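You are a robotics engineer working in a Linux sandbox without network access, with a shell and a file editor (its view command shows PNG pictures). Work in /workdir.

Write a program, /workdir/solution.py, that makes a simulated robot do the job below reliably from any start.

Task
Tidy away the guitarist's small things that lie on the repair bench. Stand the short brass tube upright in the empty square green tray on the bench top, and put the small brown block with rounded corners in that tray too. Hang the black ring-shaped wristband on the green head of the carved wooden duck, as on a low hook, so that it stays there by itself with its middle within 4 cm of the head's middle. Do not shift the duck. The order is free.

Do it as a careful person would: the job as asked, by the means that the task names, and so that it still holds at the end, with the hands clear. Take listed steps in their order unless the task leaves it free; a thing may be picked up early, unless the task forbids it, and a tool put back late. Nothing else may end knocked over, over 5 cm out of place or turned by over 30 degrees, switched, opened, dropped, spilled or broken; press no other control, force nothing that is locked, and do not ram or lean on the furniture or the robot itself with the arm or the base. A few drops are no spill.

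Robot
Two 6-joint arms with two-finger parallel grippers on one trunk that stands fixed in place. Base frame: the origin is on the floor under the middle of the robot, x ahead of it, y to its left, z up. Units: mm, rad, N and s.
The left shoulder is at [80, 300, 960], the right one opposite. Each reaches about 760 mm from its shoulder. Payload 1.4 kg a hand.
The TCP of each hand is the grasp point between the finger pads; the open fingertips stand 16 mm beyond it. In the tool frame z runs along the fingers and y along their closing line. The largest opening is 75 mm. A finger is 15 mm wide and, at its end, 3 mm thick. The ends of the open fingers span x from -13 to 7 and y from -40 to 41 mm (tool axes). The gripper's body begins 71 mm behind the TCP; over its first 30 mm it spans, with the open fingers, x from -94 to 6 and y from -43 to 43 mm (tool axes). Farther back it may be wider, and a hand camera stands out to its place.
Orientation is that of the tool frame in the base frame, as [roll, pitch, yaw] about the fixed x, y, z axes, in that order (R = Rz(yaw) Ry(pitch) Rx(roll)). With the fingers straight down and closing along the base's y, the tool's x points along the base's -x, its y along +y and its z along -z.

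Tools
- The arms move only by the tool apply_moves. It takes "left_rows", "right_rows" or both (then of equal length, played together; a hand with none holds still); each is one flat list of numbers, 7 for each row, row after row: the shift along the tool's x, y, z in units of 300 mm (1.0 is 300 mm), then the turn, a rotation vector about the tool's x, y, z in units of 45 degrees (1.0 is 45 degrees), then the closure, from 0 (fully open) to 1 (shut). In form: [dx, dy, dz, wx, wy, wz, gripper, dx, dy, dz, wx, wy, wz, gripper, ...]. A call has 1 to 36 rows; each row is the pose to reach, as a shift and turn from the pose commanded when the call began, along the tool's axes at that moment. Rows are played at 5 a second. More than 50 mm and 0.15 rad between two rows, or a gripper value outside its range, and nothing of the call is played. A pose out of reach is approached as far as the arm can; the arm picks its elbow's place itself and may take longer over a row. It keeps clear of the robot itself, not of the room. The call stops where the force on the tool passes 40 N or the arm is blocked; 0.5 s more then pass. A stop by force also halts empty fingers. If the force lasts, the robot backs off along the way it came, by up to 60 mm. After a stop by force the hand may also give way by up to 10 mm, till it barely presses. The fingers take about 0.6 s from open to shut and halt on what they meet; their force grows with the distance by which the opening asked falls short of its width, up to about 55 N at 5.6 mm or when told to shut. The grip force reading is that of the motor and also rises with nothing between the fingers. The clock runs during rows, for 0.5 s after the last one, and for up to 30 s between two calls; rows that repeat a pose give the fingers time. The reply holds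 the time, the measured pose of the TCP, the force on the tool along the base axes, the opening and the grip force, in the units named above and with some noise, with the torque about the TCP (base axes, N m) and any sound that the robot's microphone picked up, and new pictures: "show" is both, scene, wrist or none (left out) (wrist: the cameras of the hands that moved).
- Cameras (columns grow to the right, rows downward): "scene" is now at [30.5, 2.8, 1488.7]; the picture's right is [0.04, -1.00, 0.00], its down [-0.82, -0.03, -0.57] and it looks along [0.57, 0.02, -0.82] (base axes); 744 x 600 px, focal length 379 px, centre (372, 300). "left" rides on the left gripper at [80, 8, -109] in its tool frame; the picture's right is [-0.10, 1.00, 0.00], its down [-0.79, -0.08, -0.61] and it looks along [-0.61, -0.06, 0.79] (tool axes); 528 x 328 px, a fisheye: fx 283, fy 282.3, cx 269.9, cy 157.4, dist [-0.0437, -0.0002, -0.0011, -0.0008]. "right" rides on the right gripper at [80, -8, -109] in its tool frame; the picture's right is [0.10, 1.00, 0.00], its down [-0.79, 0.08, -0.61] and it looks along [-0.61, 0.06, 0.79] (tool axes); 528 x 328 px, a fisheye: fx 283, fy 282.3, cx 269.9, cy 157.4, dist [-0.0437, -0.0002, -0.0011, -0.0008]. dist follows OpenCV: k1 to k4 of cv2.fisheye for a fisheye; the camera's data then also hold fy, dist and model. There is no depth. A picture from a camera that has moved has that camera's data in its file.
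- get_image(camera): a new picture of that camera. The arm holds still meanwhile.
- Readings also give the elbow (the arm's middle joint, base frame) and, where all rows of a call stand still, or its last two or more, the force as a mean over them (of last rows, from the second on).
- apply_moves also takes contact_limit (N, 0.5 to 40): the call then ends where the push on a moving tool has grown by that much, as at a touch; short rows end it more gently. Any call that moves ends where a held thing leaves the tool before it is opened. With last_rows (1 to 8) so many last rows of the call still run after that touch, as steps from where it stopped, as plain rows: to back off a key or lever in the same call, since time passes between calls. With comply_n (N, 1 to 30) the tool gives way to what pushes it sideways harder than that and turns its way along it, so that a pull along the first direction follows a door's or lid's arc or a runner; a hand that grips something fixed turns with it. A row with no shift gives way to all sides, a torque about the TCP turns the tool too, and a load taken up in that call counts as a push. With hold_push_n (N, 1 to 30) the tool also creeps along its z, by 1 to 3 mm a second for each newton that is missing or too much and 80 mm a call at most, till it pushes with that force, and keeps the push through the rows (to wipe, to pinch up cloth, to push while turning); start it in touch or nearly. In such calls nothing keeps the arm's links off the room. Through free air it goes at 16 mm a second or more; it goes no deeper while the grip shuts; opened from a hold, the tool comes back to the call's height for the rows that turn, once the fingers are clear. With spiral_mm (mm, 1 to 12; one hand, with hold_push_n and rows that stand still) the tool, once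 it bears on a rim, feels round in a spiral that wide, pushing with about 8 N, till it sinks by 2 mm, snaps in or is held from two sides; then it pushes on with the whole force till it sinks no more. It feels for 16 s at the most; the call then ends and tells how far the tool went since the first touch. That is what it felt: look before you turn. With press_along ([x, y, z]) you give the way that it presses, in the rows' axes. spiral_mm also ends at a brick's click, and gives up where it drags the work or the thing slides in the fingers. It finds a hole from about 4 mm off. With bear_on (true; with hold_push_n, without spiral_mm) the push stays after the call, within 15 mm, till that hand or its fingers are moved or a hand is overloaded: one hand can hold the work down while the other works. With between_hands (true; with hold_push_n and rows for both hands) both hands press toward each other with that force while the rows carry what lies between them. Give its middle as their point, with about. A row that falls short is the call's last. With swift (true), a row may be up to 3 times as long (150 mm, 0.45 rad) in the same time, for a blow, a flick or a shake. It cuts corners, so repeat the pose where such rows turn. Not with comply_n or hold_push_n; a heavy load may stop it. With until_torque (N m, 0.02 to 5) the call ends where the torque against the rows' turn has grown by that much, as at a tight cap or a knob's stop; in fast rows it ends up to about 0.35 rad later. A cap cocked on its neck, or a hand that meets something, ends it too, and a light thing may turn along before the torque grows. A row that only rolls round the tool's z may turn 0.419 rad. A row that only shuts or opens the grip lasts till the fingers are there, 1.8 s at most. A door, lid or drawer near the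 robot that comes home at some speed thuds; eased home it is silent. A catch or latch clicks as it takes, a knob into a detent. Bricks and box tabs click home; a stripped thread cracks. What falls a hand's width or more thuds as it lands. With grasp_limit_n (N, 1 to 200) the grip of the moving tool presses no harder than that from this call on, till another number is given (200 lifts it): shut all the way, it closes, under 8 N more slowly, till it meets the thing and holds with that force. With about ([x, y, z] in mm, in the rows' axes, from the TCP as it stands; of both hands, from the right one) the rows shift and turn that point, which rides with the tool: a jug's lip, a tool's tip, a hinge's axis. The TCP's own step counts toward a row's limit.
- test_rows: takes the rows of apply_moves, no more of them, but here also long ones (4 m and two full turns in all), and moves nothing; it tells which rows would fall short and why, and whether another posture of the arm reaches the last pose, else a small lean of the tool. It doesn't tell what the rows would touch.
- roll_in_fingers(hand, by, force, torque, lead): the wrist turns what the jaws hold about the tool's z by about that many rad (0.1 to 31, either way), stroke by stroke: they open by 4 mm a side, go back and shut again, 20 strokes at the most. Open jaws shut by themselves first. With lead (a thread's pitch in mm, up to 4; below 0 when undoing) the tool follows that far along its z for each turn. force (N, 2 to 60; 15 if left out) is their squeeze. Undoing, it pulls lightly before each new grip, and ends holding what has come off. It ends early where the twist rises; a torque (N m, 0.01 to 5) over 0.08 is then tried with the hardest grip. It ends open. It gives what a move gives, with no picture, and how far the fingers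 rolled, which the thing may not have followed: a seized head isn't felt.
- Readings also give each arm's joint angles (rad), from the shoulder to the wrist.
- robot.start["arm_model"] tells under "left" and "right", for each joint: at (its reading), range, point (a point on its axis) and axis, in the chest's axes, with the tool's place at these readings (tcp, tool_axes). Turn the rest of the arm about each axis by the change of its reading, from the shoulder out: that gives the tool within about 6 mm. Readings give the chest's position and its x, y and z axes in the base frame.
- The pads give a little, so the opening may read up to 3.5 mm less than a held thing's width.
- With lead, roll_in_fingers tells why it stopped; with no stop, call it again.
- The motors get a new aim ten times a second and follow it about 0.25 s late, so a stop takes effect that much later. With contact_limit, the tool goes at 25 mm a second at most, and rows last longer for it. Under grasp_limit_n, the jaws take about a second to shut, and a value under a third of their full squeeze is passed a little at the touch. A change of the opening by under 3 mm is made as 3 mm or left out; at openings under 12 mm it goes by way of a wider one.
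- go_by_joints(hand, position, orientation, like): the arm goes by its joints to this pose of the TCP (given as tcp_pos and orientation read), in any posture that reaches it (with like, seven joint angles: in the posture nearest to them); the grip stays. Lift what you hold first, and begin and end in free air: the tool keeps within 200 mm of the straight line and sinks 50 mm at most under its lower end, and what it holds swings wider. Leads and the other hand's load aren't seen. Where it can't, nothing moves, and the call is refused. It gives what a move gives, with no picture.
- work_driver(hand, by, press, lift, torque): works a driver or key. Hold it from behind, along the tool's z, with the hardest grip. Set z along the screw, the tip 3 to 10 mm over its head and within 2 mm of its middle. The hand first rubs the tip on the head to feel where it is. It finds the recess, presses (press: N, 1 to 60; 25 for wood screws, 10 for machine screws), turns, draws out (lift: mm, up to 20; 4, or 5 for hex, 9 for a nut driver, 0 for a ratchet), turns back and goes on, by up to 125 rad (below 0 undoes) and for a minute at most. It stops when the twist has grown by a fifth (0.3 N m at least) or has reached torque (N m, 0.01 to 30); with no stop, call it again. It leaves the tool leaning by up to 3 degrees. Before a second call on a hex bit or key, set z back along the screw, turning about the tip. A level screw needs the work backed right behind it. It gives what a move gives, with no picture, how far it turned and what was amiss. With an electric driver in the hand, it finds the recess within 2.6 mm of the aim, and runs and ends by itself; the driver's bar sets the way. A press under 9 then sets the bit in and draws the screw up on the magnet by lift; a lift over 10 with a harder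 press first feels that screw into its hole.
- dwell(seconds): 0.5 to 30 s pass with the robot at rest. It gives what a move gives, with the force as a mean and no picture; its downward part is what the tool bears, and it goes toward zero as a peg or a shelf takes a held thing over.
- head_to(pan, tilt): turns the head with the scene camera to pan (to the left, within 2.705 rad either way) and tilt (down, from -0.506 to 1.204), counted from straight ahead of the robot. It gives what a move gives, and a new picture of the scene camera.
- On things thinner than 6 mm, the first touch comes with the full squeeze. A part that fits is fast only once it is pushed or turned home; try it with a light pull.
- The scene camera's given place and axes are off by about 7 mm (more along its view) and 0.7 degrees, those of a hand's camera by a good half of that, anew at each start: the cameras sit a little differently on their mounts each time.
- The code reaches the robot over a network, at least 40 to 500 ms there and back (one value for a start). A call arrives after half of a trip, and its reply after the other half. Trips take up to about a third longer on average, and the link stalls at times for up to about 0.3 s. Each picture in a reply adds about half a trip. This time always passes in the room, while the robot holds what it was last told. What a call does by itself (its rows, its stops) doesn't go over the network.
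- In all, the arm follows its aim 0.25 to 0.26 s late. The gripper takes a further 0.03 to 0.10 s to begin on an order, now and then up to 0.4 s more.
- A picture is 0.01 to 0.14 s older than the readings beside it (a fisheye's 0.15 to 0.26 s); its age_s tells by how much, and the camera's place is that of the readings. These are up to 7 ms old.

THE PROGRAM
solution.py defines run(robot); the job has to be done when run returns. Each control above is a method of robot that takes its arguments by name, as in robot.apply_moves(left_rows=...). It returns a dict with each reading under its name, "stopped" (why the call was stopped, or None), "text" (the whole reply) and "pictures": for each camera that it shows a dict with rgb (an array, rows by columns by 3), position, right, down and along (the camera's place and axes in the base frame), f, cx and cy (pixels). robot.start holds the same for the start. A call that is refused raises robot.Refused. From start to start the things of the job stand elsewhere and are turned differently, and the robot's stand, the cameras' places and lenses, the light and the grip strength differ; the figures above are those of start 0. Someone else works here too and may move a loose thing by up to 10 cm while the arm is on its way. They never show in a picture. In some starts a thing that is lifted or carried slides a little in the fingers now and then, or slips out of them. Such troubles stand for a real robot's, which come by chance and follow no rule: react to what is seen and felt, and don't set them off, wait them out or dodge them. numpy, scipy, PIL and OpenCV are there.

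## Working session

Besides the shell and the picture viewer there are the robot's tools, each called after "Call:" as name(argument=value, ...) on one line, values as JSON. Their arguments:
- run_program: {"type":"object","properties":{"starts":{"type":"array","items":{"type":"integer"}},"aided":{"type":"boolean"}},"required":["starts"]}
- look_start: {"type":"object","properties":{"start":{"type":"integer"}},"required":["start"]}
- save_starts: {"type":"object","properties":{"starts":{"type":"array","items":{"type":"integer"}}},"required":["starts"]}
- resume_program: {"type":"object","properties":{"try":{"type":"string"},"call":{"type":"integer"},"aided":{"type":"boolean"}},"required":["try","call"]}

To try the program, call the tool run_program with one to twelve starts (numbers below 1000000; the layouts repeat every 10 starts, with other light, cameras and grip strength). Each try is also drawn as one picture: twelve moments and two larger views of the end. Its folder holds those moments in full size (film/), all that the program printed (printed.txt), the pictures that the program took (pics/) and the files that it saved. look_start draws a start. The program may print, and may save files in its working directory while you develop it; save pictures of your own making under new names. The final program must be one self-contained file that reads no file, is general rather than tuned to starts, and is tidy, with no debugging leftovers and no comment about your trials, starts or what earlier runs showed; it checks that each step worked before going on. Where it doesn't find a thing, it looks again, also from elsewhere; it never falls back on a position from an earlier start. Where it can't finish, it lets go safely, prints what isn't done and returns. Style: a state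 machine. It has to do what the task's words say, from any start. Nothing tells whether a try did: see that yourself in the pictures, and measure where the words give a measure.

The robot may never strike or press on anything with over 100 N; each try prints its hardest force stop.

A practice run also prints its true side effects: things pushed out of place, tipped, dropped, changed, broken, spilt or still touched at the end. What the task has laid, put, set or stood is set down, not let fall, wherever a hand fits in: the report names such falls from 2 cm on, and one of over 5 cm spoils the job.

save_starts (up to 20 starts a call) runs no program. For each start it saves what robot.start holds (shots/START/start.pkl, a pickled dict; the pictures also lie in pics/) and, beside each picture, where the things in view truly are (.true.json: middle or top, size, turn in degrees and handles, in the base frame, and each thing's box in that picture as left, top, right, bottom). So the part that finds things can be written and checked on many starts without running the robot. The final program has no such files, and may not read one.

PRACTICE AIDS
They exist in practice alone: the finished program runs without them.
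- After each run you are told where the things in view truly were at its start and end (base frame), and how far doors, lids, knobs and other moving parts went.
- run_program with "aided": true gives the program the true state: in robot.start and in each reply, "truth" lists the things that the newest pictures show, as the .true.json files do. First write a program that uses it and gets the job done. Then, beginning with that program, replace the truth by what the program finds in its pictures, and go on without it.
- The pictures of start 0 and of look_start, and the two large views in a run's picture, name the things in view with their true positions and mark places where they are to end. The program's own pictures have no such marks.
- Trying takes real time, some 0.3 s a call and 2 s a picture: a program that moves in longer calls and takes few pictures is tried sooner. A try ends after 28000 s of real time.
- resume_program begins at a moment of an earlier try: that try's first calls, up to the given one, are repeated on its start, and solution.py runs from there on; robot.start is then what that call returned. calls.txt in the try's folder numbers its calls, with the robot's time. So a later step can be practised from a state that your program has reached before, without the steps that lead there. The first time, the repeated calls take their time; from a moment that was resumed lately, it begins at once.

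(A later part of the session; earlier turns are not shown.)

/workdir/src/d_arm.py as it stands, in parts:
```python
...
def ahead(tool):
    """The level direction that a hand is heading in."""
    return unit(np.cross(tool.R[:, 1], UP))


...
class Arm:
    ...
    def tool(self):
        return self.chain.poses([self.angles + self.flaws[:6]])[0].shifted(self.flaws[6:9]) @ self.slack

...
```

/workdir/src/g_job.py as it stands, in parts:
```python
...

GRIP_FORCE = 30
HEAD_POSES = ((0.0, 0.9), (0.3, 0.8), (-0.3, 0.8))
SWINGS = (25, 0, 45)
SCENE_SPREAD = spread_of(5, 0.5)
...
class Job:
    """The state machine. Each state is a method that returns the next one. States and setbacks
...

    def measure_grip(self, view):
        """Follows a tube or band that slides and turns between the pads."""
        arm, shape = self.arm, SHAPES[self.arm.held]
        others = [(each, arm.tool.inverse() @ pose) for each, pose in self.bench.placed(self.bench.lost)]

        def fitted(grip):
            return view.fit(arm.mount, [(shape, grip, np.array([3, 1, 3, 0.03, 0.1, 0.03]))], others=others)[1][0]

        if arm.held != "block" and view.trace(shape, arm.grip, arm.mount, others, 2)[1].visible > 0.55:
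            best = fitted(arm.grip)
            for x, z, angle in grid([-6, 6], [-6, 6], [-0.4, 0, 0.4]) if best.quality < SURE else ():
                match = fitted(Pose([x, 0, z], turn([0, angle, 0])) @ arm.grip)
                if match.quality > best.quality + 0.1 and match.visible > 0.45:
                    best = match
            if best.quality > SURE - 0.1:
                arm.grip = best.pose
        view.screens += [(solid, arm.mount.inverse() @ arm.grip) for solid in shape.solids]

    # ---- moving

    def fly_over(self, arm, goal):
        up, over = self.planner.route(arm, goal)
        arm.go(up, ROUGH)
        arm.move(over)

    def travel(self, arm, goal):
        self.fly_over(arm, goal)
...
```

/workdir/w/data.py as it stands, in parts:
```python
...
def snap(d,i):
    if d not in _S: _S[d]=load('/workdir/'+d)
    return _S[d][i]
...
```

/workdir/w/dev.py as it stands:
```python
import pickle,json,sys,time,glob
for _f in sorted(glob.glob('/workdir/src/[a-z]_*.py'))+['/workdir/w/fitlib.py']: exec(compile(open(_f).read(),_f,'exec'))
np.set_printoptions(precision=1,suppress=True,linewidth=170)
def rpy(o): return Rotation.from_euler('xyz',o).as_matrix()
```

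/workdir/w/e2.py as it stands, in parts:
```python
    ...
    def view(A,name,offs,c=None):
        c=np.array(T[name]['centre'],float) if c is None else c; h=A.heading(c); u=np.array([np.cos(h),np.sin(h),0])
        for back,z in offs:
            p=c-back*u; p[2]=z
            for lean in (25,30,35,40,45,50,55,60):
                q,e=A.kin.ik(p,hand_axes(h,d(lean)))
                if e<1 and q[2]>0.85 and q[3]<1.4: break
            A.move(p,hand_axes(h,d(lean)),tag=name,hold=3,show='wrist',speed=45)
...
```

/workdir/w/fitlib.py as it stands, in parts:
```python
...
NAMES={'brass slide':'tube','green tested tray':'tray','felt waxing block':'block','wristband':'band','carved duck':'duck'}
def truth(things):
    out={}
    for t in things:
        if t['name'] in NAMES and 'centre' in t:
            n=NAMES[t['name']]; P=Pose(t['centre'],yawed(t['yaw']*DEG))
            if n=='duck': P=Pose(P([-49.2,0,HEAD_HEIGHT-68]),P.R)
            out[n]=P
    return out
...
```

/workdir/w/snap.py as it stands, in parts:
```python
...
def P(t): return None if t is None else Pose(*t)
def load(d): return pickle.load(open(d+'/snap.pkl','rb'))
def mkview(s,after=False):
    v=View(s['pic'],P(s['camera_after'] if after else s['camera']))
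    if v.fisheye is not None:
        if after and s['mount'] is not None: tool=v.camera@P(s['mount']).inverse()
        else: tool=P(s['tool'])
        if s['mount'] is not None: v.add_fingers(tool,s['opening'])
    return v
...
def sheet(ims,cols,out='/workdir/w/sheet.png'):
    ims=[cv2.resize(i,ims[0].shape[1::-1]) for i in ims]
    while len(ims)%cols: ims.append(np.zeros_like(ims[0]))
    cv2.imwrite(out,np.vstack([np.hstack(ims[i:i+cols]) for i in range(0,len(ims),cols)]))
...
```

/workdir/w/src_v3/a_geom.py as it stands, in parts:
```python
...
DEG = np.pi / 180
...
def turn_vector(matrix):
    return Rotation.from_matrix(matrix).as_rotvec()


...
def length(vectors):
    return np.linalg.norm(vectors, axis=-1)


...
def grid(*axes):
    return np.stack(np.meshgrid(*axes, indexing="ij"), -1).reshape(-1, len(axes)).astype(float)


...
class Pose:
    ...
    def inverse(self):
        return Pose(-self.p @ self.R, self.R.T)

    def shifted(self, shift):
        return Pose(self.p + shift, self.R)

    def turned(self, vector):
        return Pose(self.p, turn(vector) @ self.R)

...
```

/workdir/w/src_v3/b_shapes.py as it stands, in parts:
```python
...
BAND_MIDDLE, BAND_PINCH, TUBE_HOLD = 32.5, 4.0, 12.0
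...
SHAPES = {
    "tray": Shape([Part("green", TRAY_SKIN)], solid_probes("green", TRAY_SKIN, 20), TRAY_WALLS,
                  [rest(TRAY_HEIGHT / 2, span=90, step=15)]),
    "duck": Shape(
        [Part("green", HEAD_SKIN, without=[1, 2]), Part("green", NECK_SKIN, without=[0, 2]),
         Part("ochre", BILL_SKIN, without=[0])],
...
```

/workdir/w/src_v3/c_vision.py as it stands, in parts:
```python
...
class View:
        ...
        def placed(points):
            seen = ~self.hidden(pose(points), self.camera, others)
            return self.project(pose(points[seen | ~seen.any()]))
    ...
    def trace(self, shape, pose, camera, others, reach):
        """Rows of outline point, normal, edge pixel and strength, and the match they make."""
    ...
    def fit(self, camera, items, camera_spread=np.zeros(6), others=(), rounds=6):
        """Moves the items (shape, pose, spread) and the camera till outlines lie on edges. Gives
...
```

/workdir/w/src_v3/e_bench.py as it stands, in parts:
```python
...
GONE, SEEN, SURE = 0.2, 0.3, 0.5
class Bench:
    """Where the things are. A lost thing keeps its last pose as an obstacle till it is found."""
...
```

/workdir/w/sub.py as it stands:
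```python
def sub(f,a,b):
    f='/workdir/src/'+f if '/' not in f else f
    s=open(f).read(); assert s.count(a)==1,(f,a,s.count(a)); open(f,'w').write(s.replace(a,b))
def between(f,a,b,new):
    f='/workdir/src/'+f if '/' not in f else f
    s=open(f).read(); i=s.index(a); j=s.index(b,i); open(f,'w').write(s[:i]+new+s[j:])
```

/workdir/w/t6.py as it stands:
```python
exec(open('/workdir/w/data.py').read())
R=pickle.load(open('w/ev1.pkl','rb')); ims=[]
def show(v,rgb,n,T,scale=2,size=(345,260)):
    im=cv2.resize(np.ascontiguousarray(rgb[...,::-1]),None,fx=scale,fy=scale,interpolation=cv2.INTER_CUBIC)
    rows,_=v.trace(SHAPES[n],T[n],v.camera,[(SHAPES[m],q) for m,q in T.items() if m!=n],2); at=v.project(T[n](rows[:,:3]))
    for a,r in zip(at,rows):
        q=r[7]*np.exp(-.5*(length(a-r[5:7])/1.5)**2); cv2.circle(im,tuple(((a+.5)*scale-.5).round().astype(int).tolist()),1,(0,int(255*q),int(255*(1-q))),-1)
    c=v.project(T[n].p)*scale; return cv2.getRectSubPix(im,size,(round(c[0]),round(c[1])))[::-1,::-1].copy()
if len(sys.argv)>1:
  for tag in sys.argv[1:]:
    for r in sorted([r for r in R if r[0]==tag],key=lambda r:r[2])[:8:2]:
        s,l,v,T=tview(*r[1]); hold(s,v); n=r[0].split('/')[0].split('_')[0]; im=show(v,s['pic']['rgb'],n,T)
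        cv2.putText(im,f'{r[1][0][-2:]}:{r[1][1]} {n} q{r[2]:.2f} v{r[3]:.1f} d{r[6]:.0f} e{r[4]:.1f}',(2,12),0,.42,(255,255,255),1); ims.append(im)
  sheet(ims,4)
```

```bash
cd /workdir && cat w/snap.py; grep -h "    grip" runs/019_start4[0-578]/log.txt | cut -c1-170 | awk '{print}' | head -130
```

```text
# usage: python3 w/snap.py RUNDIR cols scale idx[:crop-on-name] ...   (overlay of poses after the look)
exec(open('/workdir/w/dev.py').read())
def P(t): return None if t is None else Pose(*t)
def load(d): return pickle.load(open(d+'/snap.pkl','rb'))
def mkview(s,after=False):
    v=View(s['pic'],P(s['camera_after'] if after else s['camera']))
    if v.fisheye is not None:
        if after and s['mount'] is not None: tool=v.camera@P(s['mount']).inverse()
        else: tool=P(s['tool'])
        if s['mount'] is not None: v.add_fingers(tool,s['opening'])
    return v
def render(s,scale=1,crop=None,size=(130,100),overlay=True,colour=None):
    v=mkview(s,True); items=[(SHAPES[n],P(p)) for n,p in s['after'].items()]
    if s['held'] and v.fisheye is not None: items.append((SHAPES[s['held']],v.camera@P(s['mount']).inverse()@P(s['grip'])))
    rgb=s['pic']['rgb']
    if colour: rgb=np.repeat((v.colours[colour]*255).astype(np.uint8)[...,None],3,2)
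    im=draw(v,rgb,items if overlay else [],scale=scale)
    if crop:
        T=truth(s['truth'])
        c=v.project((T[crop] if crop in T else P(s['after'][crop])).p)*scale
        w,h=size[0]*scale,size[1]*scale
        im=cv2.getRectSubPix(im,(int(w),int(h)),(float(round(c[0])),float(round(c[1]))))
    elif v.fisheye is None: im=cv2.resize(im[int(110*scale):int(438*scale),int(108*scale):int(636*scale)],(int(528*scale),int(328*scale)))
    if v.fisheye is not None: im=im[::-1,::-1].copy()
    return im
def sheet(ims,cols,out='/workdir/w/sheet.png'):
    ims=[cv2.resize(i,ims[0].shape[1::-1]) for i in ims]
    while len(ims)%cols: ims.append(np.zeros_like(ims[0]))
    cv2.imwrite(out,np.vstack([np.hstack(ims[i:i+cols]) for i in range(0,len(ims),cols)]))
if __name__=='__main__':
    S=load(sys.argv[1]); cols=int(sys.argv[2]); sc=float(sys.argv[3]); ims=[]
    for a in sys.argv[4:]:
        f=a.split(':')+['','']; i=int(f[0])
        im=render(S[i],sc,f[1] or None,overlay=f[2]=='' ,colour=f[2] if f[2] not in ('','-') else None)
        cv2.putText(im,a,(4,14),0,0.5,(255,255,255),1); ims.append(im)
    sheet(ims,cols)
   49     grip [-0.4  0.   3.1] SAME q0.49/0.8 w34.3 at [ 448.7 -211.   895.4] tilt0 ([450.0, -205.0, 894.0], 0)
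   56     grip [-0.4  0.   3.1] SAME q0.16/0.8 w34.3 at [ 636.6 -276.9  942.9] tilt0 ([639.0, -270.0, 938.0], 7)
   61     grip [-0.4  0.   3.1] SAME q0.29/0.5 w34.3 at [ 636.5 -275.7  880.2] tilt0 ([637.0, -271.0, 876.0], 6)
   99     grip [9.  0.5 6.8] d[ 0.1  0.5 -0.7] [ 0.4 -1.  -0.8] q0.58/0.7 w22.4 at [655.  -64.8 913.5] tilt2 ([656.0, -57.0, 911.0], 0)
  106     grip [9.2 0.1 6.6] d[ 0.2 -0.4 -0.2] [-0.6 -0.2  0.5] q0.71/0.7 w22.4 at [ 596.5 -275.1  953.1] tilt1 ([601.0, -264.0, 957.0], 2)
  111     grip [9.2 0.1 6.6] SAME q0.28/0.1 w22.4 at [ 597.  -274.8  892.4] tilt0 ([598.0, -270.0, 892.0], 2)
  114     grip [9.2 0.1 6.6] SAME q0.26/0.1 w22.4 at [ 596.4 -274.   895.4] tilt0 ([596.0, -270.0, 897.0], 1)
  160     grip [ 0.8 31.8 13.4] d[-1.8 -0.7  3.4] [-0.5 -0.   0.6] q0.82/0.8 w3.4 at [581.9 -46.6 879.9] tilt1 ([579.0, -41.0, 880.0], 1)
  166     grip [ 1.  31.6 13.1] d[ 0.2 -0.2 -0.2] [ 0.3 -0.3 -0.2] q0.83/0.8 w3.4 at [ 525.2  142.4 1011.7] tilt14 ([523.0, 143.0, 1016.0], 14)
  169     grip [ 1.1 31.5 13. ] d[ 0.2 -0.1 -0.2] [ 0.1 -0.   0. ] q0.79/0.8 w3.4 at [522.4 145.3 994.2] tilt14 ([520.0, 148.0, 992.0], 14)
  172     grip [ 1.7 31.2 12.3] d[ 0.5 -0.4 -0.6] [0.4 0.2 0.1] q0.72/0.7 w3.4 at [516.2 145.2 976.7] tilt14 ([516.0, 151.0, 975.0], 14)
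  175     grip [ 1.9 31.  12. ] d[ 0.2 -0.1 -0.3] [0.1 0.2 0. ] q0.75/0.7 w3.4 at [515.5 142.3 979. ] tilt14 ([515.0, 147.0, 979.0], 13)
   45     grip [10.6 -0.1  3.9] d[ 0.1 -0.1 -0.6] [ 0.5  0.2 -1.3] q0.64/0.7 w22.5 at [515.8 -43.3 905.9] tilt1 ([512.0, -38.0, 905.0], 1)
   51     grip [10.5 -0.   3.9] d[-0.1  0.1  0. ] [-0.4  0.2 -0.2] q0.66/0.7 w22.5 at [ 651.3 -249.1  962. ] tilt0 ([647.0, -240.0, 962.0], 1)
   56     grip [10.5 -0.   3.9] SAME q0.48/0.2 w22.5 at [ 650.7 -250.1  894.4] tilt0 ([645.0, -245.0, 894.0], 0)
  102     grip [ 0.6 31.5 13.2] d[-2.4 -1.   2.5] [-0.5 -0.   0. ] q0.84/0.9 w4.5 at [587.6   6.8 882.2] tilt0 ([582.0, 12.0, 881.0], 0)
  108     grip [ 0.8 31.3 12.8] d[ 0.3 -0.1 -0.4] [-0.2  0.1 -0.2] q0.84/0.9 w4.5 at [ 525.4  192.8 1008.5] tilt12 ([523.0, 196.0, 1010.0], 12)
  111     grip [ 0.7 31.3 13. ] d[-0.1 -0.1  0.2] [-0.1 -0.1 -0.2] q0.74/0.9 w4.5 at [522.8 194.5 993.5] tilt12 ([518.0, 197.0, 992.0], 12)
  113     grip [ 0.4 31.4 13.6] d[-0.3  0.1  0.7] [-0.1 -0.4 -0. ] q0.71/0.7 w4.5 at [520.2 195.6 976.3] tilt12 ([515.0, 200.0, 976.0], 12)
  115     grip [ 0.4 31.4 13.8] d[-0.1  0.   0.2] [-0.1  0.1 -0.2] q0.70/0.7 w4.5 at [519.9 193.9 977.4] tilt12 ([515.0, 198.0, 978.0], 12)
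  152     grip [0.2 0.  0.4] SAME q0.51/0.8 w34.5 at [629.2 -97.6 892.4] tilt0 ([624.0, -93.0, 892.0], 0)
  157     grip [0.2 0.  0.4] SAME q0.59/0.8 w34.5 at [ 623.6 -209.1  975.7] tilt5 ([619.0, -204.0, 977.0], 5)
  159     grip [0.2 0.  0.4] SAME q0.65/0.8 w34.5 at [ 623.  -209.7  937.6] tilt1 ([617.0, -203.0, 937.0], 1)
  164     grip [0.2 0.  0.4] SAME q0.00/0.0 w34.5 at [ 625.7 -210.   876.4] tilt0 ([618.0, -203.0, 877.0], 1)
  167     grip [0.2 0.  0.4] SAME q0.00/0.0 w34.5 at [ 624.6 -210.6  881.7] tilt0 ([617.0, -203.0, 883.0], 0)
   74     grip [-0.6  0.   3.9] SAME q0.37/0.9 w34.4 at [ 491.7 -138.8  894.3] tilt0 ([481.0, -138.0, 894.0], 1)
   80     grip [-0.6  0.   3.9] SAME q0.56/0.9 w34.4 at [ 643.7 -207.8  940.3] tilt0 ([634.0, -203.0, 940.0], 1)
   86     grip [-0.6  0.   3.9] SAME q0.34/0.7 w34.4 at [ 649.2 -207.2  885.7] tilt1 ([641.0, -204.0, 886.0], 0)
   88     grip [-0.6  0.   3.9] SAME q0.29/0.4 w34.4 at [ 647.1 -205.   881.1] tilt0 ([639.0, -204.0, 883.0], 0)
  121     grip [9.8 0.1 4.8] d[ 1.1  0.1 -3.4] [-0.1 -2.   0.5] q0.60/0.7 w22.5 at [660.9 -30.  911.9] tilt2 ([650.0, -29.0, 911.0], 1)
  128     grip [9.9 0.2 4.7] d[ 0.1  0.2 -0. ] [ 0.3  0.7 -0.2] q0.63/0.7 w22.5 at [ 660.2 -245.9  964. ] tilt0 ([649.0, -243.0, 966.0], 1)
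  134     grip [9.9 0.2 4.7] SAME q0.25/0.1 w22.5 at [ 661.6 -244.   894. ] tilt0 ([653.0, -243.0, 894.0], 1)
  136     grip [9.9 0.2 4.7] SAME q0.23/0.1 w22.5 at [ 662.7 -246.8  894.6] tilt0 ([654.0, -244.0, 897.0], 1)
  181     grip [ 1.2 31.  10.1] d[-1.5 -1.5  0.2] [-1.7 -2.4  1.6] q0.81/0.9 w5.0 at [592.2  12.4 883.9] tilt3 ([577.0, 11.0, 883.0], 3)
  187     grip [ 1.6 30.8 10. ] d[ 0.4 -0.2 -0.1] [ 0.3 -0.  -0.3] q0.85/0.9 w4.9 at [ 542.4  198.7 1004.4] tilt19 ([526.0, 196.0, 1007.0], 19)
  190     grip [ 1.5 30.9 10.2] d[-0.1  0.   0.2] [ 0.  -0.1 -0. ] q0.83/0.9 w4.9 at [538.5 201.8 992.1] tilt18 ([523.0, 198.0, 990.0], 18)
  192     grip [ 1.3 31.  10.8] d[-0.2  0.1  0.5] [-0.  -0.3 -0. ] q0.63/0.7 w4.9 at [532.6 202.7 976.6] tilt17 ([517.0, 200.0, 974.0], 18)
   48     grip [-0.2  0.   3. ] SAME q0.41/0.9 w34.6 at [ 452.8 -121.9  894. ] tilt0 ([445.0, -112.0, 893.0], 0)
   54     grip [-0.2  0.   3. ] SAME q0.14/0.9 w34.6 at [ 646.4 -182.3  953.3] tilt2 ([637.0, -167.0, 949.0], 9)
   60     grip [-0.2  0.   3. ] SAME q0.23/0.5 w34.6 at [ 645.7 -182.8  881.2] tilt0 ([639.0, -171.0, 876.0], 6)
   94     grip [11.2 -0.2  5.7] d[ 0.8 -0.2 -0.7] [-0.3 -1.5  0.3] q0.73/0.7 w22.7 at [651.7 -76.5 912.2] tilt2 ([645.0, -64.0, 911.0], 1)
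  100     grip [11.2 -0.1  5.6] d[ 0.   0.  -0.1] [ 0.2 -0.6 -0.4] q0.62/0.7 w22.7 at [ 602.1 -159.9  951.8] tilt1 ([597.0, -148.0, 954.0], 3)
  105     grip [11.2 -0.1  5.6] SAME q0.27/0.1 w22.7 at [ 603.1 -158.7  893.4] tilt0 ([598.0, -149.0, 892.0], 3)
  107     grip [11.2 -0.1  5.6] SAME q0.25/0.1 w22.7 at [ 601.5 -155.7  893.4] tilt0 ([595.0, -148.0, 894.0], 2)
  153     grip [-0.  31.7 10.4] d[-2.2 -0.8 -0.3] [-2.7 -1.6  3. ] q0.81/0.8 w5.1 at [586.1  52.9 883.1] tilt4 ([577.0, 61.0, 883.0], 4)
  160     grip [ 0.1 31.7 10.6] d[0.1 0.  0.2] [ 0.3 -0.1  0. ] q0.82/0.8 w5.1 at [ 535.3  241.  1010.1] tilt18 ([527.0, 246.0, 1014.0], 18)
  163     grip [ 0.1 31.6 10.7] d[-0.  -0.1  0.1] [ 0.3 -0.1 -0. ] q0.76/0.8 w5.1 at [530.1 239.8 995. ] tilt18 ([520.0, 247.0, 994.0], 18)
  165     grip [ 0.8 31.2  9.7] d[ 0.8 -0.4 -1. ] [ 0.2  0.5 -0. ] q0.73/0.7 w5.1 at [524.7 240.7 978.4] tilt18 ([516.0, 248.0, 977.0], 18)
   51     grip [0.1 0.  2.9] SAME q0.39/0.8 w49.5 at [ 447.9 -106.4  893.4] tilt1 ([452.0, -106.0, 893.0], 1)
   58     grip [0.1 0.  2.9] SAME q0.55/0.8 w49.5 at [ 644.8 -223.5  939.8] tilt0 ([649.0, -222.0, 937.0], 1)
   63     grip [0.1 0.  2.9] SAME q0.41/0.4 w49.5 at [ 646.6 -222.5  875.9] tilt1 ([649.0, -222.0, 875.0], 1)
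   66     grip [0.1 0.  2.9] SAME q0.51/0.8 w49.5 at [ 648.7 -218.7  881.6] tilt0 ([651.0, -218.0, 883.0], 1)
  102     grip [ 5.   0.2 13.3] d[-1.9  0.2  3.4] [-0.1  5.2 -0.3] q0.79/0.6 w23.8 at [572.8 -63.6 912. ] tilt5 ([572.0, -67.0, 913.0], 0)
  108     grip [ 6.2  0.3 12.9] d[ 1.1  0.1 -0.4] [ 0.1  2.9 -0.4] q0.79/0.6 w22.5 at [ 593.4 -243.9  962.4] tilt2 ([590.0, -242.0, 964.0], 6)
  114     grip [ 6.2  0.3 12.9] SAME q0.38/0.1 w22.5 at [ 593.5 -243.3  891.8] tilt1 ([593.0, -244.0, 893.0], 6)
  116     grip [ 6.2  0.3 12.9] SAME q0.66/0.1 w22.5 at [ 592.5 -242.7  894.8] tilt0 ([591.0, -241.0, 898.0], 7)
  162     grip [ 1.  31.1 12. ] d[-0.5 -1.4  0.8] [-0.3  0.2  0.2] q0.87/0.9 w4.2 at [579.   11.9 883. ] tilt1 ([578.0, 10.0, 882.0], 1)
  169     grip [ 1.1 31.  11.9] d[ 0.1 -0.1 -0.1] [ 0.1 -0.  -0.3] q0.85/0.9 w4.2 at [ 527.1  200.5 1009. ] tilt14 ([524.0, 194.0, 1013.0], 14)
  172     grip [ 1.1 30.9 11.8] d[ 0.  -0.1 -0.1] [-0.2  0.  -0.1] q0.80/0.9 w4.2 at [524.4 201.7 996.9] tilt14 ([521.0, 200.0, 995.0], 13)
  175     grip [ 0.5 31.3 13.3] d[-0.6  0.4  1.5] [-0.3 -0.5  0.2] q0.73/0.7 w4.2 at [519.6 203.  976.3] tilt13 ([515.0, 199.0, 976.0], 14)
  178     grip [ 0.7 31.2 12.9] d[ 0.2 -0.1 -0.4] [ 0.1  0.3 -0.2] q0.75/0.8 w4.2 at [517.8 198.9 978.6] tilt14 ([514.0, 196.0, 980.0], 14)
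   58     grip [0.4 0.  3.1] SAME q0.58/0.8 w34.6 at [ 427.7 -168.6  894.9] tilt0 ([423.0, -170.0, 894.0], 0)
   68     grip [0.4 0.  3.1] SAME q0.62/0.8 w34.6 at [ 592.1 -215.8  941.6] tilt0 ([588.0, -217.0, 941.0], 1)
   73     grip [0.4 0.  3.1] SAME q0.71/0.8 w34.6 at [ 592.2 -214.4  879.8] tilt0 ([588.0, -220.0, 879.0], 1)
  118     grip [ 6.6 -0.  11.2] d[ 0.2 -0.  -0.3] [-0.1 -0.2  0.2] q0.78/0.7 w22.7 at [461.   -0.5 912.5] tilt0 ([459.0, -5.0, 912.0], 0)
  126     grip [ 7.   0.  10.3] d[ 0.5  0.1 -0.9] [-0.2 -0.6  0.2] q0.68/0.7 w22.7 at [ 543.3 -215.4  953.5] tilt1 ([540.0, -220.0, 954.0], 1)
  134     grip [ 7.   0.  10.3] SAME q0.72/0.4 w22.7 at [ 540.8 -216.7  895.1] tilt1 ([538.0, -222.0, 894.0], 2)
  194     grip [ 1.7 31.  10.6] d[-0.4 -1.5  0.1] [-0.6 -0.1  0.6] q0.84/0.8 w5.4 at [530.1  15.8 884.8] tilt1 ([528.0, 12.0, 884.0], 1)
  202     grip [ 1.7 30.9 10.5] d[ 0.  -0.1 -0.1] [-0.1  0.1 -0. ] q0.87/0.8 w5.4 at [ 480.6  201.9 1007. ] tilt24 ([480.0, 194.0, 1011.0], 24)
  206     grip [ 1.7 30.9 10.5] d[-0.1  0.1  0. ] [-0.2 -0.   0.2] q0.79/0.8 w5.4 at [476.7 202.9 993.3] tilt24 ([476.0, 198.0, 991.0], 24)
  210     grip [ 1.6 31.  10.6] d[-0.1  0.1  0.2] [ 0.1 -0.1 -0. ] q0.68/0.7 w5.4 at [469.  202.6 975.1] tilt24 ([469.0, 199.0, 973.0], 24)
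   73     grip [-1.2  0.   3. ] SAME q0.46/0.8 w34.6 at [ 440.5 -219.6  895.3] tilt0 ([432.0, -218.0, 894.0], 0)
   80     grip [-1.2  0.   3. ] SAME q0.61/0.8 w34.6 at [ 592.7 -221.6  940.1] tilt1 ([586.0, -219.0, 940.0], 1)
   85     grip [-1.2  0.   3. ] SAME q0.64/0.8 w34.6 at [ 594.5 -220.6  880.8] tilt0 ([588.0, -219.0, 880.0], 1)
  119     grip [ 4.3 -0.1  7.2] d[ 0.3 -0.1 -0.3] [-0.1 -0.4  0.1] q0.81/0.6 w22.6 at [455.9 -26.8 905.1] tilt1 ([452.0, -27.0, 904.0], 1)
  126     grip [ 4.3 -0.2  7.2] d[ 0.1 -0.1 -0. ] [-0.   0.2  0.1] q0.72/0.7 w22.6 at [ 542.5 -218.4  954.7] tilt1 ([539.0, -217.0, 954.0], 1)
  132     grip [ 4.3 -0.2  7.2] SAME q0.76/0.4 w22.6 at [ 542.1 -220.7  893.6] tilt1 ([538.0, -220.0, 893.0], 1)
  177     grip [ 1.4 31.1 11.5] d[-1.7 -1.4  1.3] [-0.7  0.   0.6] q0.86/0.8 w5.1 at [532.   10.2 883.1] tilt1 ([529.0, 11.0, 882.0], 1)
  183     grip [ 1.4 31.1 11.3] d[ 0.1 -0.1 -0.2] [-0.1 -0.1  0.2] q0.87/0.9 w5.1 at [ 484.   197.4 1003.7] tilt27 ([478.0, 196.0, 1009.0], 27)
  186     grip [ 1.5 31.  11.2] d[ 0.1 -0.  -0.1] [-0.   0.1  0.1] q0.84/0.9 w5.1 at [480.2 199.  991.2] tilt27 ([476.0, 196.0, 990.0], 26)
  188     grip [ 1.3 31.2 11.7] d[-0.2  0.2  0.5] [ 0.1 -0.2  0.1] q0.77/0.7 w5.1 at [472.7 198.5 975.9] tilt26 ([470.0, 197.0, 976.0], 26)
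   51     grip [-0.5  0.   3.9] SAME q0.50/0.8 w34.6 at [474.6  75.2 888.8] tilt1 ([481.0, 83.0, 888.0], 1)
   59     grip [-0.5  0.   3.9] SAME q0.52/0.8 w34.6 at [ 634.2 -176.9  943.4] tilt0 ([640.0, -164.0, 947.0], 0)
   65     grip [-0.5  0.   3.9] SAME q0.53/0.3 w34.6 at [ 637.3 -178.6  880.1] tilt0 ([644.0, -172.0, 880.0], 1)
   68     grip [-0.5  0.   3.9] SAME q0.57/0.3 w34.6 at [ 628.1 -177.1  878.4] tilt1 ([635.0, -170.0, 880.0], 1)
  104     grip [ 1.   0.4 13.6] d[-3.1  0.4  5.9] [ 0.1  7.8 -0.3] q0.80/0.6 w22.7 at [507.2   0.5 901.2] tilt9 ([510.0, 5.0, 903.0], 1)
  111     grip [ 1.   0.1 16.3] d[ 0.  -0.3  2.7] [-0.3  2.   0.1] q0.72/0.6 w22.7 at [ 592.9 -145.7  953.3] tilt2 ([591.0, -136.0, 959.0], 9)
  117     grip [ 1.   0.1 16.3] SAME q0.38/0.1 w22.7 at [ 588.9 -144.2  890.5] tilt1 ([590.0, -140.0, 893.0], 9)
  119     grip [ 1.   0.1 16.3] SAME q0.37/0.1 w22.7 at [ 588.4 -142.2  895.8] tilt0 ([587.0, -136.0, 900.0], 10)
  196     grip [ 0.2 31.7 13.6] d[-4.1 -0.8  4.5] [-0.5 -0.6  0.5] q0.78/0.8 w4.8 at [579.1  -7.6 882.8] tilt1 ([581.0, 0.0, 882.0], 0)
  204     grip [-0.2 32.  14.5] d[-0.4  0.3  0.9] [-0.1  0.   0.3] q0.75/0.9 w4.8 at [ 526.6  240.1 1009.5] tilt18 ([533.0, 241.0, 1014.0], 18)
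  207     grip [ 0.1 31.7 13.9] d[ 0.2 -0.3 -0.5] [ 0.5 -0.3 -0.3] q0.70/0.8 w4.8 at [518.5 239.8 993. ] tilt18 ([521.0, 244.0, 993.0], 19)
  211     grip [ 1.  31.2 12.6] d[ 1.  -0.6 -1.4] [0.  0.8 0.1] q0.71/0.8 w4.8 at [512.5 241.9 977.5] tilt18 ([517.0, 249.0, 978.0], 18)
```

```bash
cd /workdir && cat > w/h1.py <<'E'
exec(open('/workdir/w/snap.py').read().split("if __name__")[0])
for d in sys.argv[1:]:
    S=load(d); print(d); D0=None
    for i,s in enumerate(S):
        if s['kind']!='track' or s['pic'].get('dist') is None: continue
        if s['held']=='band' or (D0 is not None and 'band' in s['wanted']):
            T=truth(s['truth'])
            if 'duck' not in T or 'band' not in T or length(T['band'].p-T['duck'].p)>70: continue
            D0=D0 or T['duck']; tb=[t for t in s['truth'] if t['name']=='wristband'][0]
            est=P(s['after']['duck']).inverse()@P(s['camera_after'])@P(s['mount']).inverse()@P(s['grip']) if s['held'] else None
            print('  ',i,'c',s['call'],'duck moved',T['duck'].p-D0.p,f'{turn_vector(T["duck"].R@D0.R.T)[2]/DEG:.0f}','band rel true',T['duck'].inverse()(T['band'].p),tb['tilt'],'est',est and est.p)
E
python3 w/h1.py runs/019_start4[0-8]; sed -n '/^13[0-9] /p;/^14[0-3] /p' runs/019_start46/moves.txt
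```

```text
runs/019_start40
   49 c 87 duck moved [0. 0. 0.] 0 band rel true [ 9.2 -7.  50.7] 14 est [11.4 -6.4 51.3]
   51 c 89 duck moved [0. 0. 0.] 0 band rel true [ 6.2 -2.  26.7] 14 est [ 8.6 -1.8 28.3]
   53 c 91 duck moved [0. 0. 0.] 0 band rel true [2.2 1.  9.7] 14 est [5.4 1.  9.7]
   55 c 94 duck moved [-1.  -0.7  0. ] 2 band rel true [ 2.1 -2.4 13.7] 13 est [ 5.9 -2.  12.8]
   57 c 101 duck moved [-2.9 -1.4  0. ] 4 band rel true [ -2.1  -2.4 -13.3] 34 est None
runs/019_start41
   31 c 57 duck moved [0. 0. 0.] 0 band rel true [ 9.2 -4.  44.7] 12 est [ 9.7 -3.9 46.5]
   33 c 59 duck moved [0. 0. 0.] 0 band rel true [ 4.2 -3.  26.7] 12 est [ 6.3 -2.7 27.3]
   35 c 61 duck moved [0. 0. 0.] 0 band rel true [ 1.2  0.  10.7] 12 est [ 4.4  0.2 10.1]
   37 c 63 duck moved [ 0.  -0.9  0. ] 1 band rel true [ 1.2 -1.2 12.7] 12 est [ 6.  -1.3 10.7]
   39 c 69 duck moved [-3.  -0.7  0. ] 2 band rel true [ -1.9  -2.2 -12.3] 34 est None
runs/019_start42
   56 c 97 duck moved [0. 0. 0.] 0 band rel true [12.2 -4.  41.7] 19 est [13.  -4.3 43.2]
   58 c 99 duck moved [0. 0. 0.] 0 band rel true [ 9.2 -2.  24.7] 18 est [10.  -2.1 27. ]
   60 c 101 duck moved [0. 0. 0.] 0 band rel true [3.2 0.  8.7] 18 est [ 5.  -0.5 10.3]
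   62 c 105 duck moved [0. 0. 0.] 0 band rel true [ -2.8  -3.  -11.3] 30 est None
runs/019_start43
   47 c 86 duck moved [0. 0. 0.] 0 band rel true [13.2 -4.  48.7] 18 est [15.5 -2.9 49.2]
   49 c 88 duck moved [0. 0. 0.] 0 band rel true [ 6.2 -3.  28.7] 18 est [ 9.2 -2.3 29.3]
   51 c 90 duck moved [0. 0. 0.] 0 band rel true [ 2.2 -2.  11.7] 18 est [ 5.1 -1.9 12.1]
   53 c 95 duck moved [0. 0. 0.] 0 band rel true [ -2.8  -3.  -11.3] 31 est None
runs/019_start44
   51 c 89 duck moved [0. 0. 0.] 0 band rel true [10.2 -6.  47.7] 14 est [11.9 -5.7 48.7]
   53 c 92 duck moved [0. 0. 0.] 0 band rel true [ 7.2  0.  29.7] 13 est [ 9.  -0.8 31.7]
   55 c 94 duck moved [0. 0. 0.] 0 band rel true [ 1.2 -1.  10.7] 14 est [6.4 0.  7.9]
   57 c 97 duck moved [-2.  -0.7  0. ] 2 band rel true [ 2.1 -3.4 14.7] 14 est [ 6.7 -2.7 12.2]
   59 c 102 duck moved [-2.  -0.7  0. ] 2 band rel true [ -2.9  -2.2 -12.3] 35 est None
runs/019_start45
   45 c 83 duck moved [0. 0. 0.] 0 band rel true [16.2 -6.  45.7] 24 est [15.9 -6.5 46.7]
   47 c 85 duck moved [0. 0. 0.] 0 band rel true [12.2 -2.  25.7] 24 est [12.7 -2.6 28.1]
   49 c 87 duck moved [0. 0. 0.] 0 band rel true [ 5.2 -1.   7.7] 24 est [ 6.9 -1.   8.2]
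   51 c 92 duck moved [0. 0. 0.] 0 band rel true [ -2.8  -2.  -11.3] 28 est None
runs/019_start46
   60 c 129 duck moved [0. 0. 0.] 0 band rel true [ 9.2 -3.  47.7] 14 est [10.6 -2.7 48.5]
   62 c 131 duck moved [0. 0. 0.] 0 band rel true [ 5.2  0.  25.7] 14 est [ 7.5 -0.8 27.3]
   64 c 133 duck moved [0. 0. 0.] 0 band rel true [ 2.2 -1.   8.7] 13 est [ 5.8 -0.9  7.5]
   66 c 135 duck moved [-1.   0.1  0. ] 1 band rel true [ 1.2 -2.2 11.7] 14 est [ 7.2 -0.8  9. ]
   68 c 137 duck moved [-2.9 -0.6  0. ] 3 band rel true [ 2.  -2.5 13.7] 14 est [ 6.7 -2.3 12.4]
   70 c 144 duck moved [-4.9 -1.4  0. ] 4 band rel true [ -2.1  -2.4 -12.3] 32 est None
runs/019_start47
   50 c 89 duck moved [0. 0. 0.] 0 band rel true [14.2 -4.  43.7] 27 est [14.6 -4.5 44.1]
   52 c 91 duck moved [0. 0. 0.] 0 band rel true [12.2 -4.  24.7] 26 est [12.8 -4.  26. ]
   54 c 93 duck moved [0. 0. 0.] 0 band rel true [ 6.2 -3.  10.7] 26 est [ 7.5 -2.7 10.3]
   56 c 97 duck moved [0. 0. 0.] 0 band rel true [ -1.8  -1.  -11.3] 30 est None
runs/019_start48
   56 c 96 duck moved [0. 0. 0.] 0 band rel true [19.2 -9.  48.7] 18 est [22.9 -8.2 48. ]
   58 c 98 duck moved [0. 0. 0.] 0 band rel true [ 7.2 -6.  27.7] 19 est [10.4 -5.2 27.9]
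   60 c 101 duck moved [0. 0. 0.] 0 band rel true [ 3.2 -1.  12.7] 18 est [ 6.6 -0.7 11.1]
   62 c 106 duck moved [0. 0. 0.] 0 band rel true [ -1.8  -2.  -12.3] 31 est None
130 231 l 4 cmd [ -4.4   1.  -12.2] at [517.4, 168.5, 1000.9] F [7.2, -1.7, 3.4] w 3.8
131 232 l 1 cmd [0. 0. 0.] at [517.4, 168.5, 1000.9] F [6.7, -2.4, 3.0] w 3.8
132 233 l 3 cmd [ -4.2  -1.6 -16.9] at [514.3, 167.2, 983.5] F [6.5, -1.9, 1.5] w 3.8
133 234 l 1 cmd [0. 0. 0.] at [514.3, 167.2, 983.5] F [6.9, -2.3, 1.7] w 3.8
134 235 l 2 cmd [-2.7 -2.6 -5.8] at [512.3, 166.8, 985.7] F [-4.9, 2.3, -2.9] w 3.8
135 236 l 1 cmd [0. 0. 0.] at [512.4, 166.7, 985.7] F [-5.6, 2.9, -2.7] w 3.8
136 237 l 2 cmd [-2.  -0.7 15.9] at [511.4, 165.1, 988.8] F [0.4, 1.3, -3.0] w 3.8
137 238 l 1 cmd [0. 0. 0.] at [511.5, 165.1, 988.9] F [0.1, 1.1, -2.7] w 3.8
138 240 l 4 cmd [ -3.4   0.1 -19.2] at [511.1, 163.7, 977.6] F [6.8, -1.2, 2.0] w 3.8
139 241 l 3 cmd [ -3.5   4.5 -16.3] at [508.8, 166.1, 972.6] F [0.4, -0.5, 1.5] w 3.8
140 242 l 5 cmd [0. 0. 0.] at [505.9, 166.5, 971.5] F [0.4, 0.6, 0.8] w 12.9
141 244 l 4 cmd [13.3  1.4 33.9] at [515.2, 169.2, 999.0] F [-7.3, 3.1, -4.1] w 12.9
142 245 l 2 cmd [ 2.2 -0.6  3.9] at [517.3, 168.3, 1003.6] F [-6.2, 1.4, -3.8] w 12.9
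143 246 l 3 cmd [ 2.9 -1.1 20.1] at [520.4, 167.4, 1023.5] F [-6.7, 2.1, -4.5] w 12.9
```

```bash
cd /workdir && python3 w/snap.py runs/019_start49 2 1.3 10 12 && cp w/sheet.png /tmp/a.png && python3 w/snap.py runs/019_start46 2 1.3 32 34 && cp w/sheet.png /tmp/b.png && python3 w/snap.py runs/019_start43 2 1.3 $(grep -A1 "grip.*w34" runs/019_start43/log.txt | grep -o "look#[0-9]*" | cut -d# -f2 | head -2) && python3 -c "
import cv2,numpy as np
cv2.imwrite('w/sheet.png',np.vstack([cv2.imread(f) for f in ('/tmp/a.png','/tmp/b.png','w/sheet.png')]))"; cat w/ev2.py
```

```text
# in-hand fit from the true centre (+ perturbation)
exec(open('/workdir/w/t6.py').read().split('if len(sys.argv)>1')[0])
rng=np.random.default_rng(0); ims=[]; first={}
for d,i,s,l,v,T in cases(sys.argv[1] if len(sys.argv)>1 else ''):
    n=s['held']
    if 'held_centre' not in l or n=='band': continue
    mount=P(s['mount']); tool=v.camera@mount.inverse(); g=P(s['grip'])
    k=(d,n); first.setdefault(k,g); g=Pose(l['held_centre'],first[k].R)
    oth=[(SHAPES[m],tool.inverse()@p) for m,p in T.items()]
    sp=np.array([4,1.5,4,.05,.15,.05]); vis=v.trace(SHAPES[n],g,mount,oth,2)[1].visible
    res=[]
    for k in range(3):
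        st=Pose(np.array([1,0,1])*rng.normal(0,3,3),turn([0,rng.normal(0,.1),0]))@g
        _,(m,)=v.fit(mount,[(SHAPES[n],st,sp)],others=oth); W=tool@m.pose
        res.append(f'q{m.quality:.2f} e{length(m.pose.p-g.p):.1f} t{np.arccos(abs(W.R[2,2]))/DEG-l["held_tilt"]:+.0f}')
    if n=='block' or vis<.5 or i%3==0: print(d[-2:],i,n,f'v{vis:.2f}',' | '.join(res))
    if n=='block' and vis>.2 or i%4==0 and vis>.2:
        im=show(v,s['pic']['rgb'],n,{**T,n:W},1.5,(230,230)); cv2.putText(im,f'{d[-2:]}:{i}',(2,12),0,.42,(255,255,255),1); ims.append(im)
sheet(ims[:24],6)
```

View /workdir/w/sheet.png

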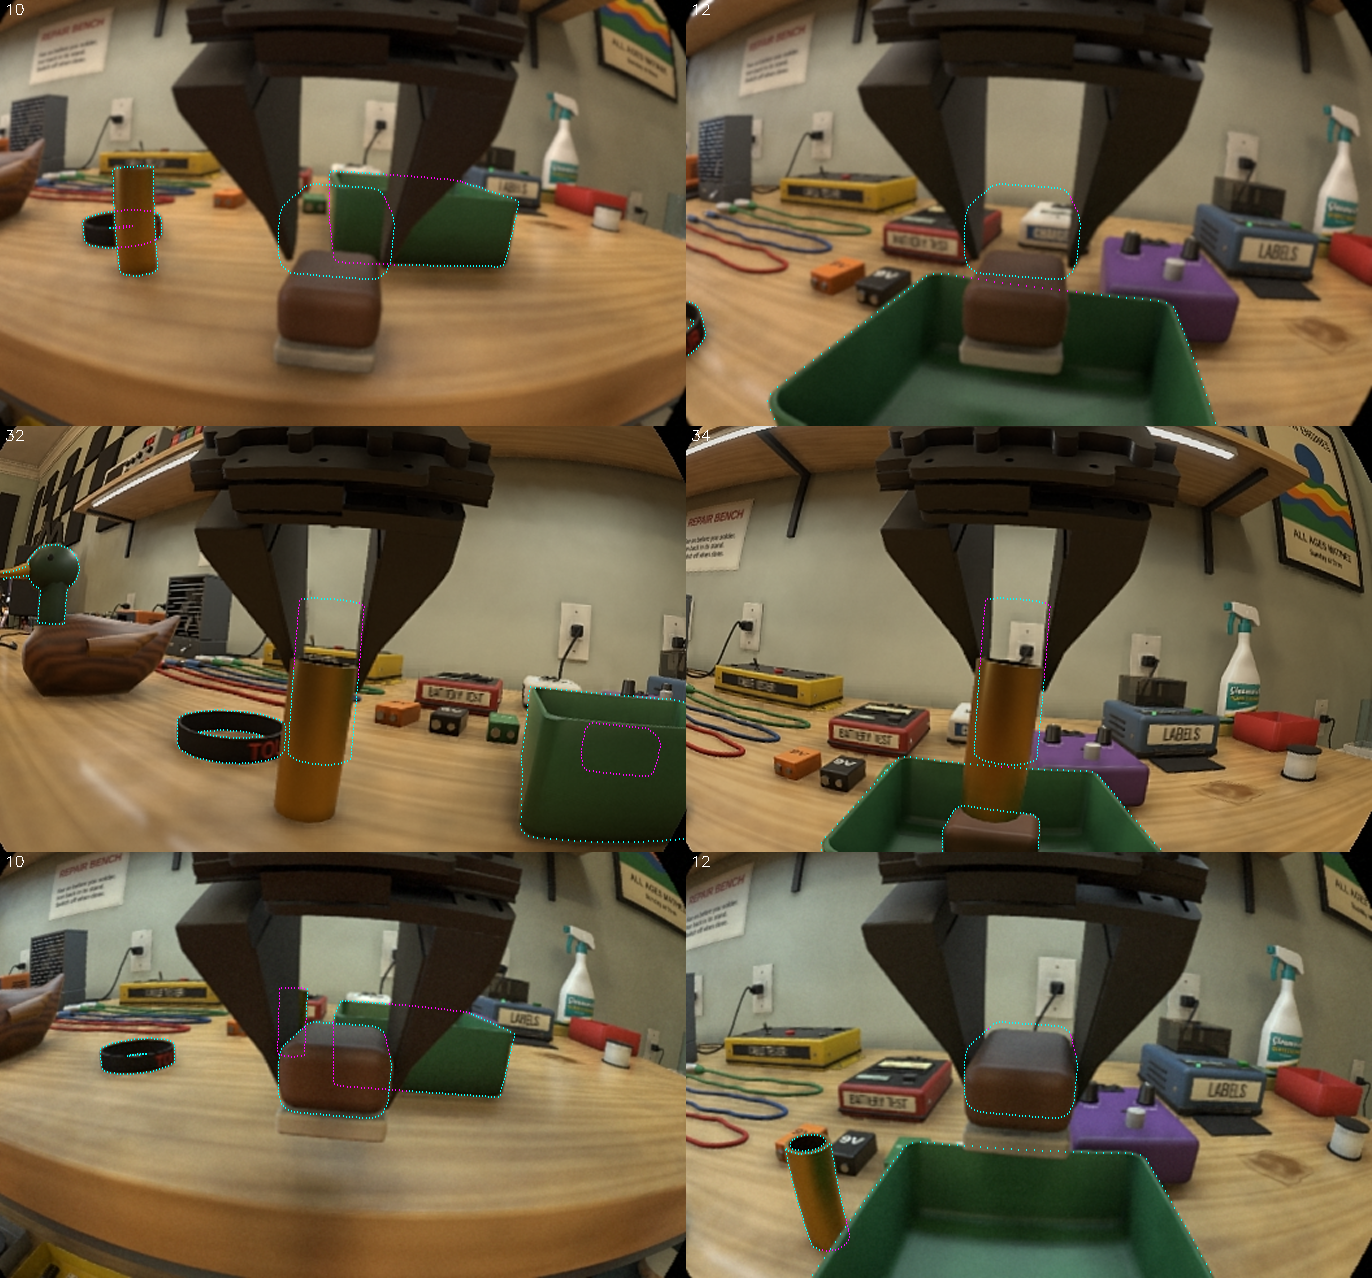

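```bash
cd /workdir && cat > /tmp/e.py <<'E'
exec(open('/workdir/w/sub.py').read())
between('g_job.py','    def measure_grip','    # ---- moving','''    def measure_grip(self, view):
        """Finds the held thing between the pads, where it may have slid down and turned."""
        arm, shape = self.arm, SHAPES[self.arm.held]
        others = [(each, arm.tool.inverse() @ pose) for each, pose in self.bench.placed(self.bench.lost)]

        def fitted(grip, distance, angle):
            spread = np.array([distance, 1, distance, 0.02, angle, 0.02])
            return view.fit(arm.mount, [(shape, grip, spread)], others=others)[1][0]

        if view.trace(shape, arm.grip, arm.mount, others, 2)[1].visible > 0.55:
            best, handicap = fitted(arm.grip, *GRIP_SPREAD[arm.held]), 0.12
            for drop, angle in grid(range(0, 33, 8), [0, -0.3, 0.3]) if best.quality < SURE + 0.1 else ():
                slid = arm.grip.turned([0, angle, 0]).shifted(-drop * arm.tool.R[2] * [1, 0, 1])
                match = fitted(slid, 3, 0.07)
                if match.quality > best.quality + handicap and match.visible > 0.45:
                    best, handicap = match, 0.04
            if best.quality > SURE - 0.1:
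                arm.grip = best.pose
        view.screens += [(solid, arm.mount.inverse() @ arm.grip) for solid in shape.solids]

''')
sub('g_job.py','GRIP_FORCE = 30\n','GRIP_FORCE = 30\nGRIP_SPREAD = {"block": (1, 0.015), "tube": (1.5, 0.015), "band": (3, 0.1)}\n')
E
python3 /tmp/e.py; cat > w/ev4.py <<'E'
# sequential in-hand eval on snapshots of runs
exec(open('/workdir/w/snap.py').read().split("if __name__")[0])
class O: pass
verbose='-v' in sys.argv; ERR={}
for d in [a for a in sys.argv[1:] if a!='-v']:
    S=load(d); prev=None; grip=None
    for i,s in enumerate(S):
        if s['kind']!='track' or s['pic'].get('dist') is None or s['mount'] is None: continue
        n=s['held']; mount=P(s['mount']); tool=P(s['camera_after'])@mount.inverse()
        if not n: prev=(s,tool); grip=None; continue
        if grip is None:
            grip=P(s['grip'])
            if n!='block':
                g=prev[1].inverse()@P(prev[0]['after'][n]); g.p[1]=np.sign(g.p[1])*BAND_MIDDLE if n=='band' else 0; grip=g
            T0=truth(prev[0]['truth']); off=(P(prev[0]['after'][n]).p-T0[n].p)*[1,1,0] if n in T0 else 0; cnt=0
        cnt+=1
        if cnt>5: continue
        j=O(); j.arm=a=O(); a.held=n; a.tool=P(s['tool']); a.mount=mount; a.grip=grip; j.bench=Bench(); j.bench.poses={k:P(p) for k,p in s['poses'].items()}; j.bench.lost=s['lost']
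        v=mkview(s); t0=time.time(); Job.measure_grip(j,v); dt=time.time()-t0; same=a.grip is grip; grip=a.grip; v.screens=v.screens[:3]
        m=v.trace(SHAPES[n],grip,mount,[(e,a.tool.inverse()@p) for e,p in j.bench.placed()],2)[1]
        t=[t for t in s['truth'] if NAMES.get(t['name'])==n]
        if not t: continue
        T=truth(s['truth']); k=[k for k in ('tray','duck') if k in T and k in s['after'] and k in s['wanted']]
        o=(P(s['after'][k[0]]).p-T[k[0]].p)*[1,1,0] if k else off
        W=tool@grip; e=W.p-o-t[0]['centre']; tilt=np.arccos(min(1,abs(W.R[2,2])))/DEG; ea=e@ahead(tool); ERR.setdefault(n,[]).append((abs(ea),abs(e[2]),abs(tilt-t[0]['tilt'])))
        if verbose or abs(ea)>4.5 or abs(e[2])>3.5 or abs(tilt-t[0]['tilt'])>4: print(d[5:],i,n,'SAME' if same else '    ',f'q{m.quality:.2f}/{m.visible:.1f} ahead {ea:.1f} z {e[2]:.1f} tilt {tilt:.0f}/{t[0]["tilt"]} {dt:.1f}s')
for n,E in ERR.items(): print(n,len(E),np.percentile(E,[50,90,100],axis=0).T.round(1).tolist())
E
python3 w/ev4.py runs/019_start4* runs/014_start3*
```

```text
019_start40 12 block      q0.73/0.8 ahead -3.3 z 1.3 tilt 3/7 0.0s
019_start40 14 block SAME q0.68/0.4 ahead -1.8 z -0.1 tilt 2/6 0.0s
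019_start41 37 band      q0.71/0.7 ahead 4.8 z -2.0 tilt 12/12 0.0s
019_start42 17 block      q0.55/0.9 ahead -4.7 z -5.0 tilt 2/1 0.2s
019_start42 19 block      q0.52/0.9 ahead -3.7 z -6.8 tilt 1/1 0.2s
019_start42 21 block SAME q0.38/0.5 ahead -3.4 z -7.7 tilt 1/0 0.0s
019_start42 23 block SAME q0.38/0.3 ahead -3.1 z -8.0 tilt 1/0 0.0s
019_start43 10 block      q0.58/0.9 ahead 3.3 z -7.7 tilt 19/0 0.3s
019_start44 10 block      q0.61/0.8 ahead 3.1 z -5.2 tilt 19/1 0.2s
019_start44 12 block      q0.58/0.8 ahead 4.7 z -6.2 tilt 19/1 0.3s
019_start44 14 block SAME q0.44/0.4 ahead 4.3 z -8.0 tilt 20/1 0.0s
019_start44 16 block      q0.63/0.8 ahead 6.4 z -7.9 tilt 19/1 0.0s
019_start44 34 tube SAME q0.35/0.1 ahead 5.4 z -3.4 tilt 6/6 0.0s
019_start44 36 tube SAME q0.66/0.1 ahead 5.2 z -3.9 tilt 7/7 0.0s
019_start44 55 band      q0.74/0.7 ahead 5.2 z -2.8 tilt 13/14 0.0s
019_start44 57 band      q0.75/0.8 ahead 4.6 z -2.5 tilt 14/14 0.0s
019_start46 10 block      q0.63/0.9 ahead -0.6 z -0.6 tilt 10/0 0.2s
019_start46 14 block      q0.61/0.8 ahead 1.1 z -3.8 tilt 14/4 0.0s
019_start46 16 block SAME q0.46/0.4 ahead 4.0 z -5.2 tilt 11/1 0.0s
019_start46 18 block SAME q0.69/0.4 ahead 4.1 z -5.4 tilt 11/0 0.0s
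019_start46 40 tube      q0.66/1.0 ahead -5.3 z 0.4 tilt 2/5 0.0s
019_start46 66 band      q0.75/0.7 ahead 6.0 z -2.7 tilt 14/14 0.0s
019_start48 10 block      q0.70/0.9 ahead 1.6 z -5.9 tilt 19/1 0.2s
019_start48 12 block      q0.66/0.9 ahead -1.5 z -7.7 tilt 16/0 0.0s
019_start48 14 block SAME q0.47/0.3 ahead 4.6 z -9.7 tilt 18/1 0.0s
019_start48 16 block SAME q0.50/0.3 ahead 4.3 z -9.1 tilt 18/1 0.0s
019_start48 28 tube      q0.80/0.6 ahead 5.7 z -2.7 tilt 5/1 0.3s
019_start48 30 tube      q0.74/0.6 ahead 5.6 z -4.6 tilt 4/9 0.0s
019_start48 32 tube SAME q0.37/0.1 ahead 8.6 z -5.1 tilt 4/9 0.0s
019_start48 34 tube SAME q0.35/0.1 ahead 9.3 z -4.6 tilt 6/10 0.0s
019_start49 21 block      q0.67/1.0 ahead -5.6 z -0.3 tilt 2/4 0.0s
014_start31 94 block      q0.59/0.9 ahead -6.3 z -0.4 tilt 10/9 0.3s
014_start31 97 block      q0.53/0.9 ahead -6.0 z 0.7 tilt 7/5 0.3s
block 56 [[1.8, 4.7, 6.4], [1.0, 7.7, 9.7], [1.5, 17.4, 18.9]]
tube 42 [[1.3, 5.4, 9.3], [0.9, 3.3, 5.1], [0.5, 3.5, 4.8]]
band 48 [[1.8, 3.7, 6.0], [0.9, 2.1, 2.8], [0.3, 0.6, 1.1]]
```

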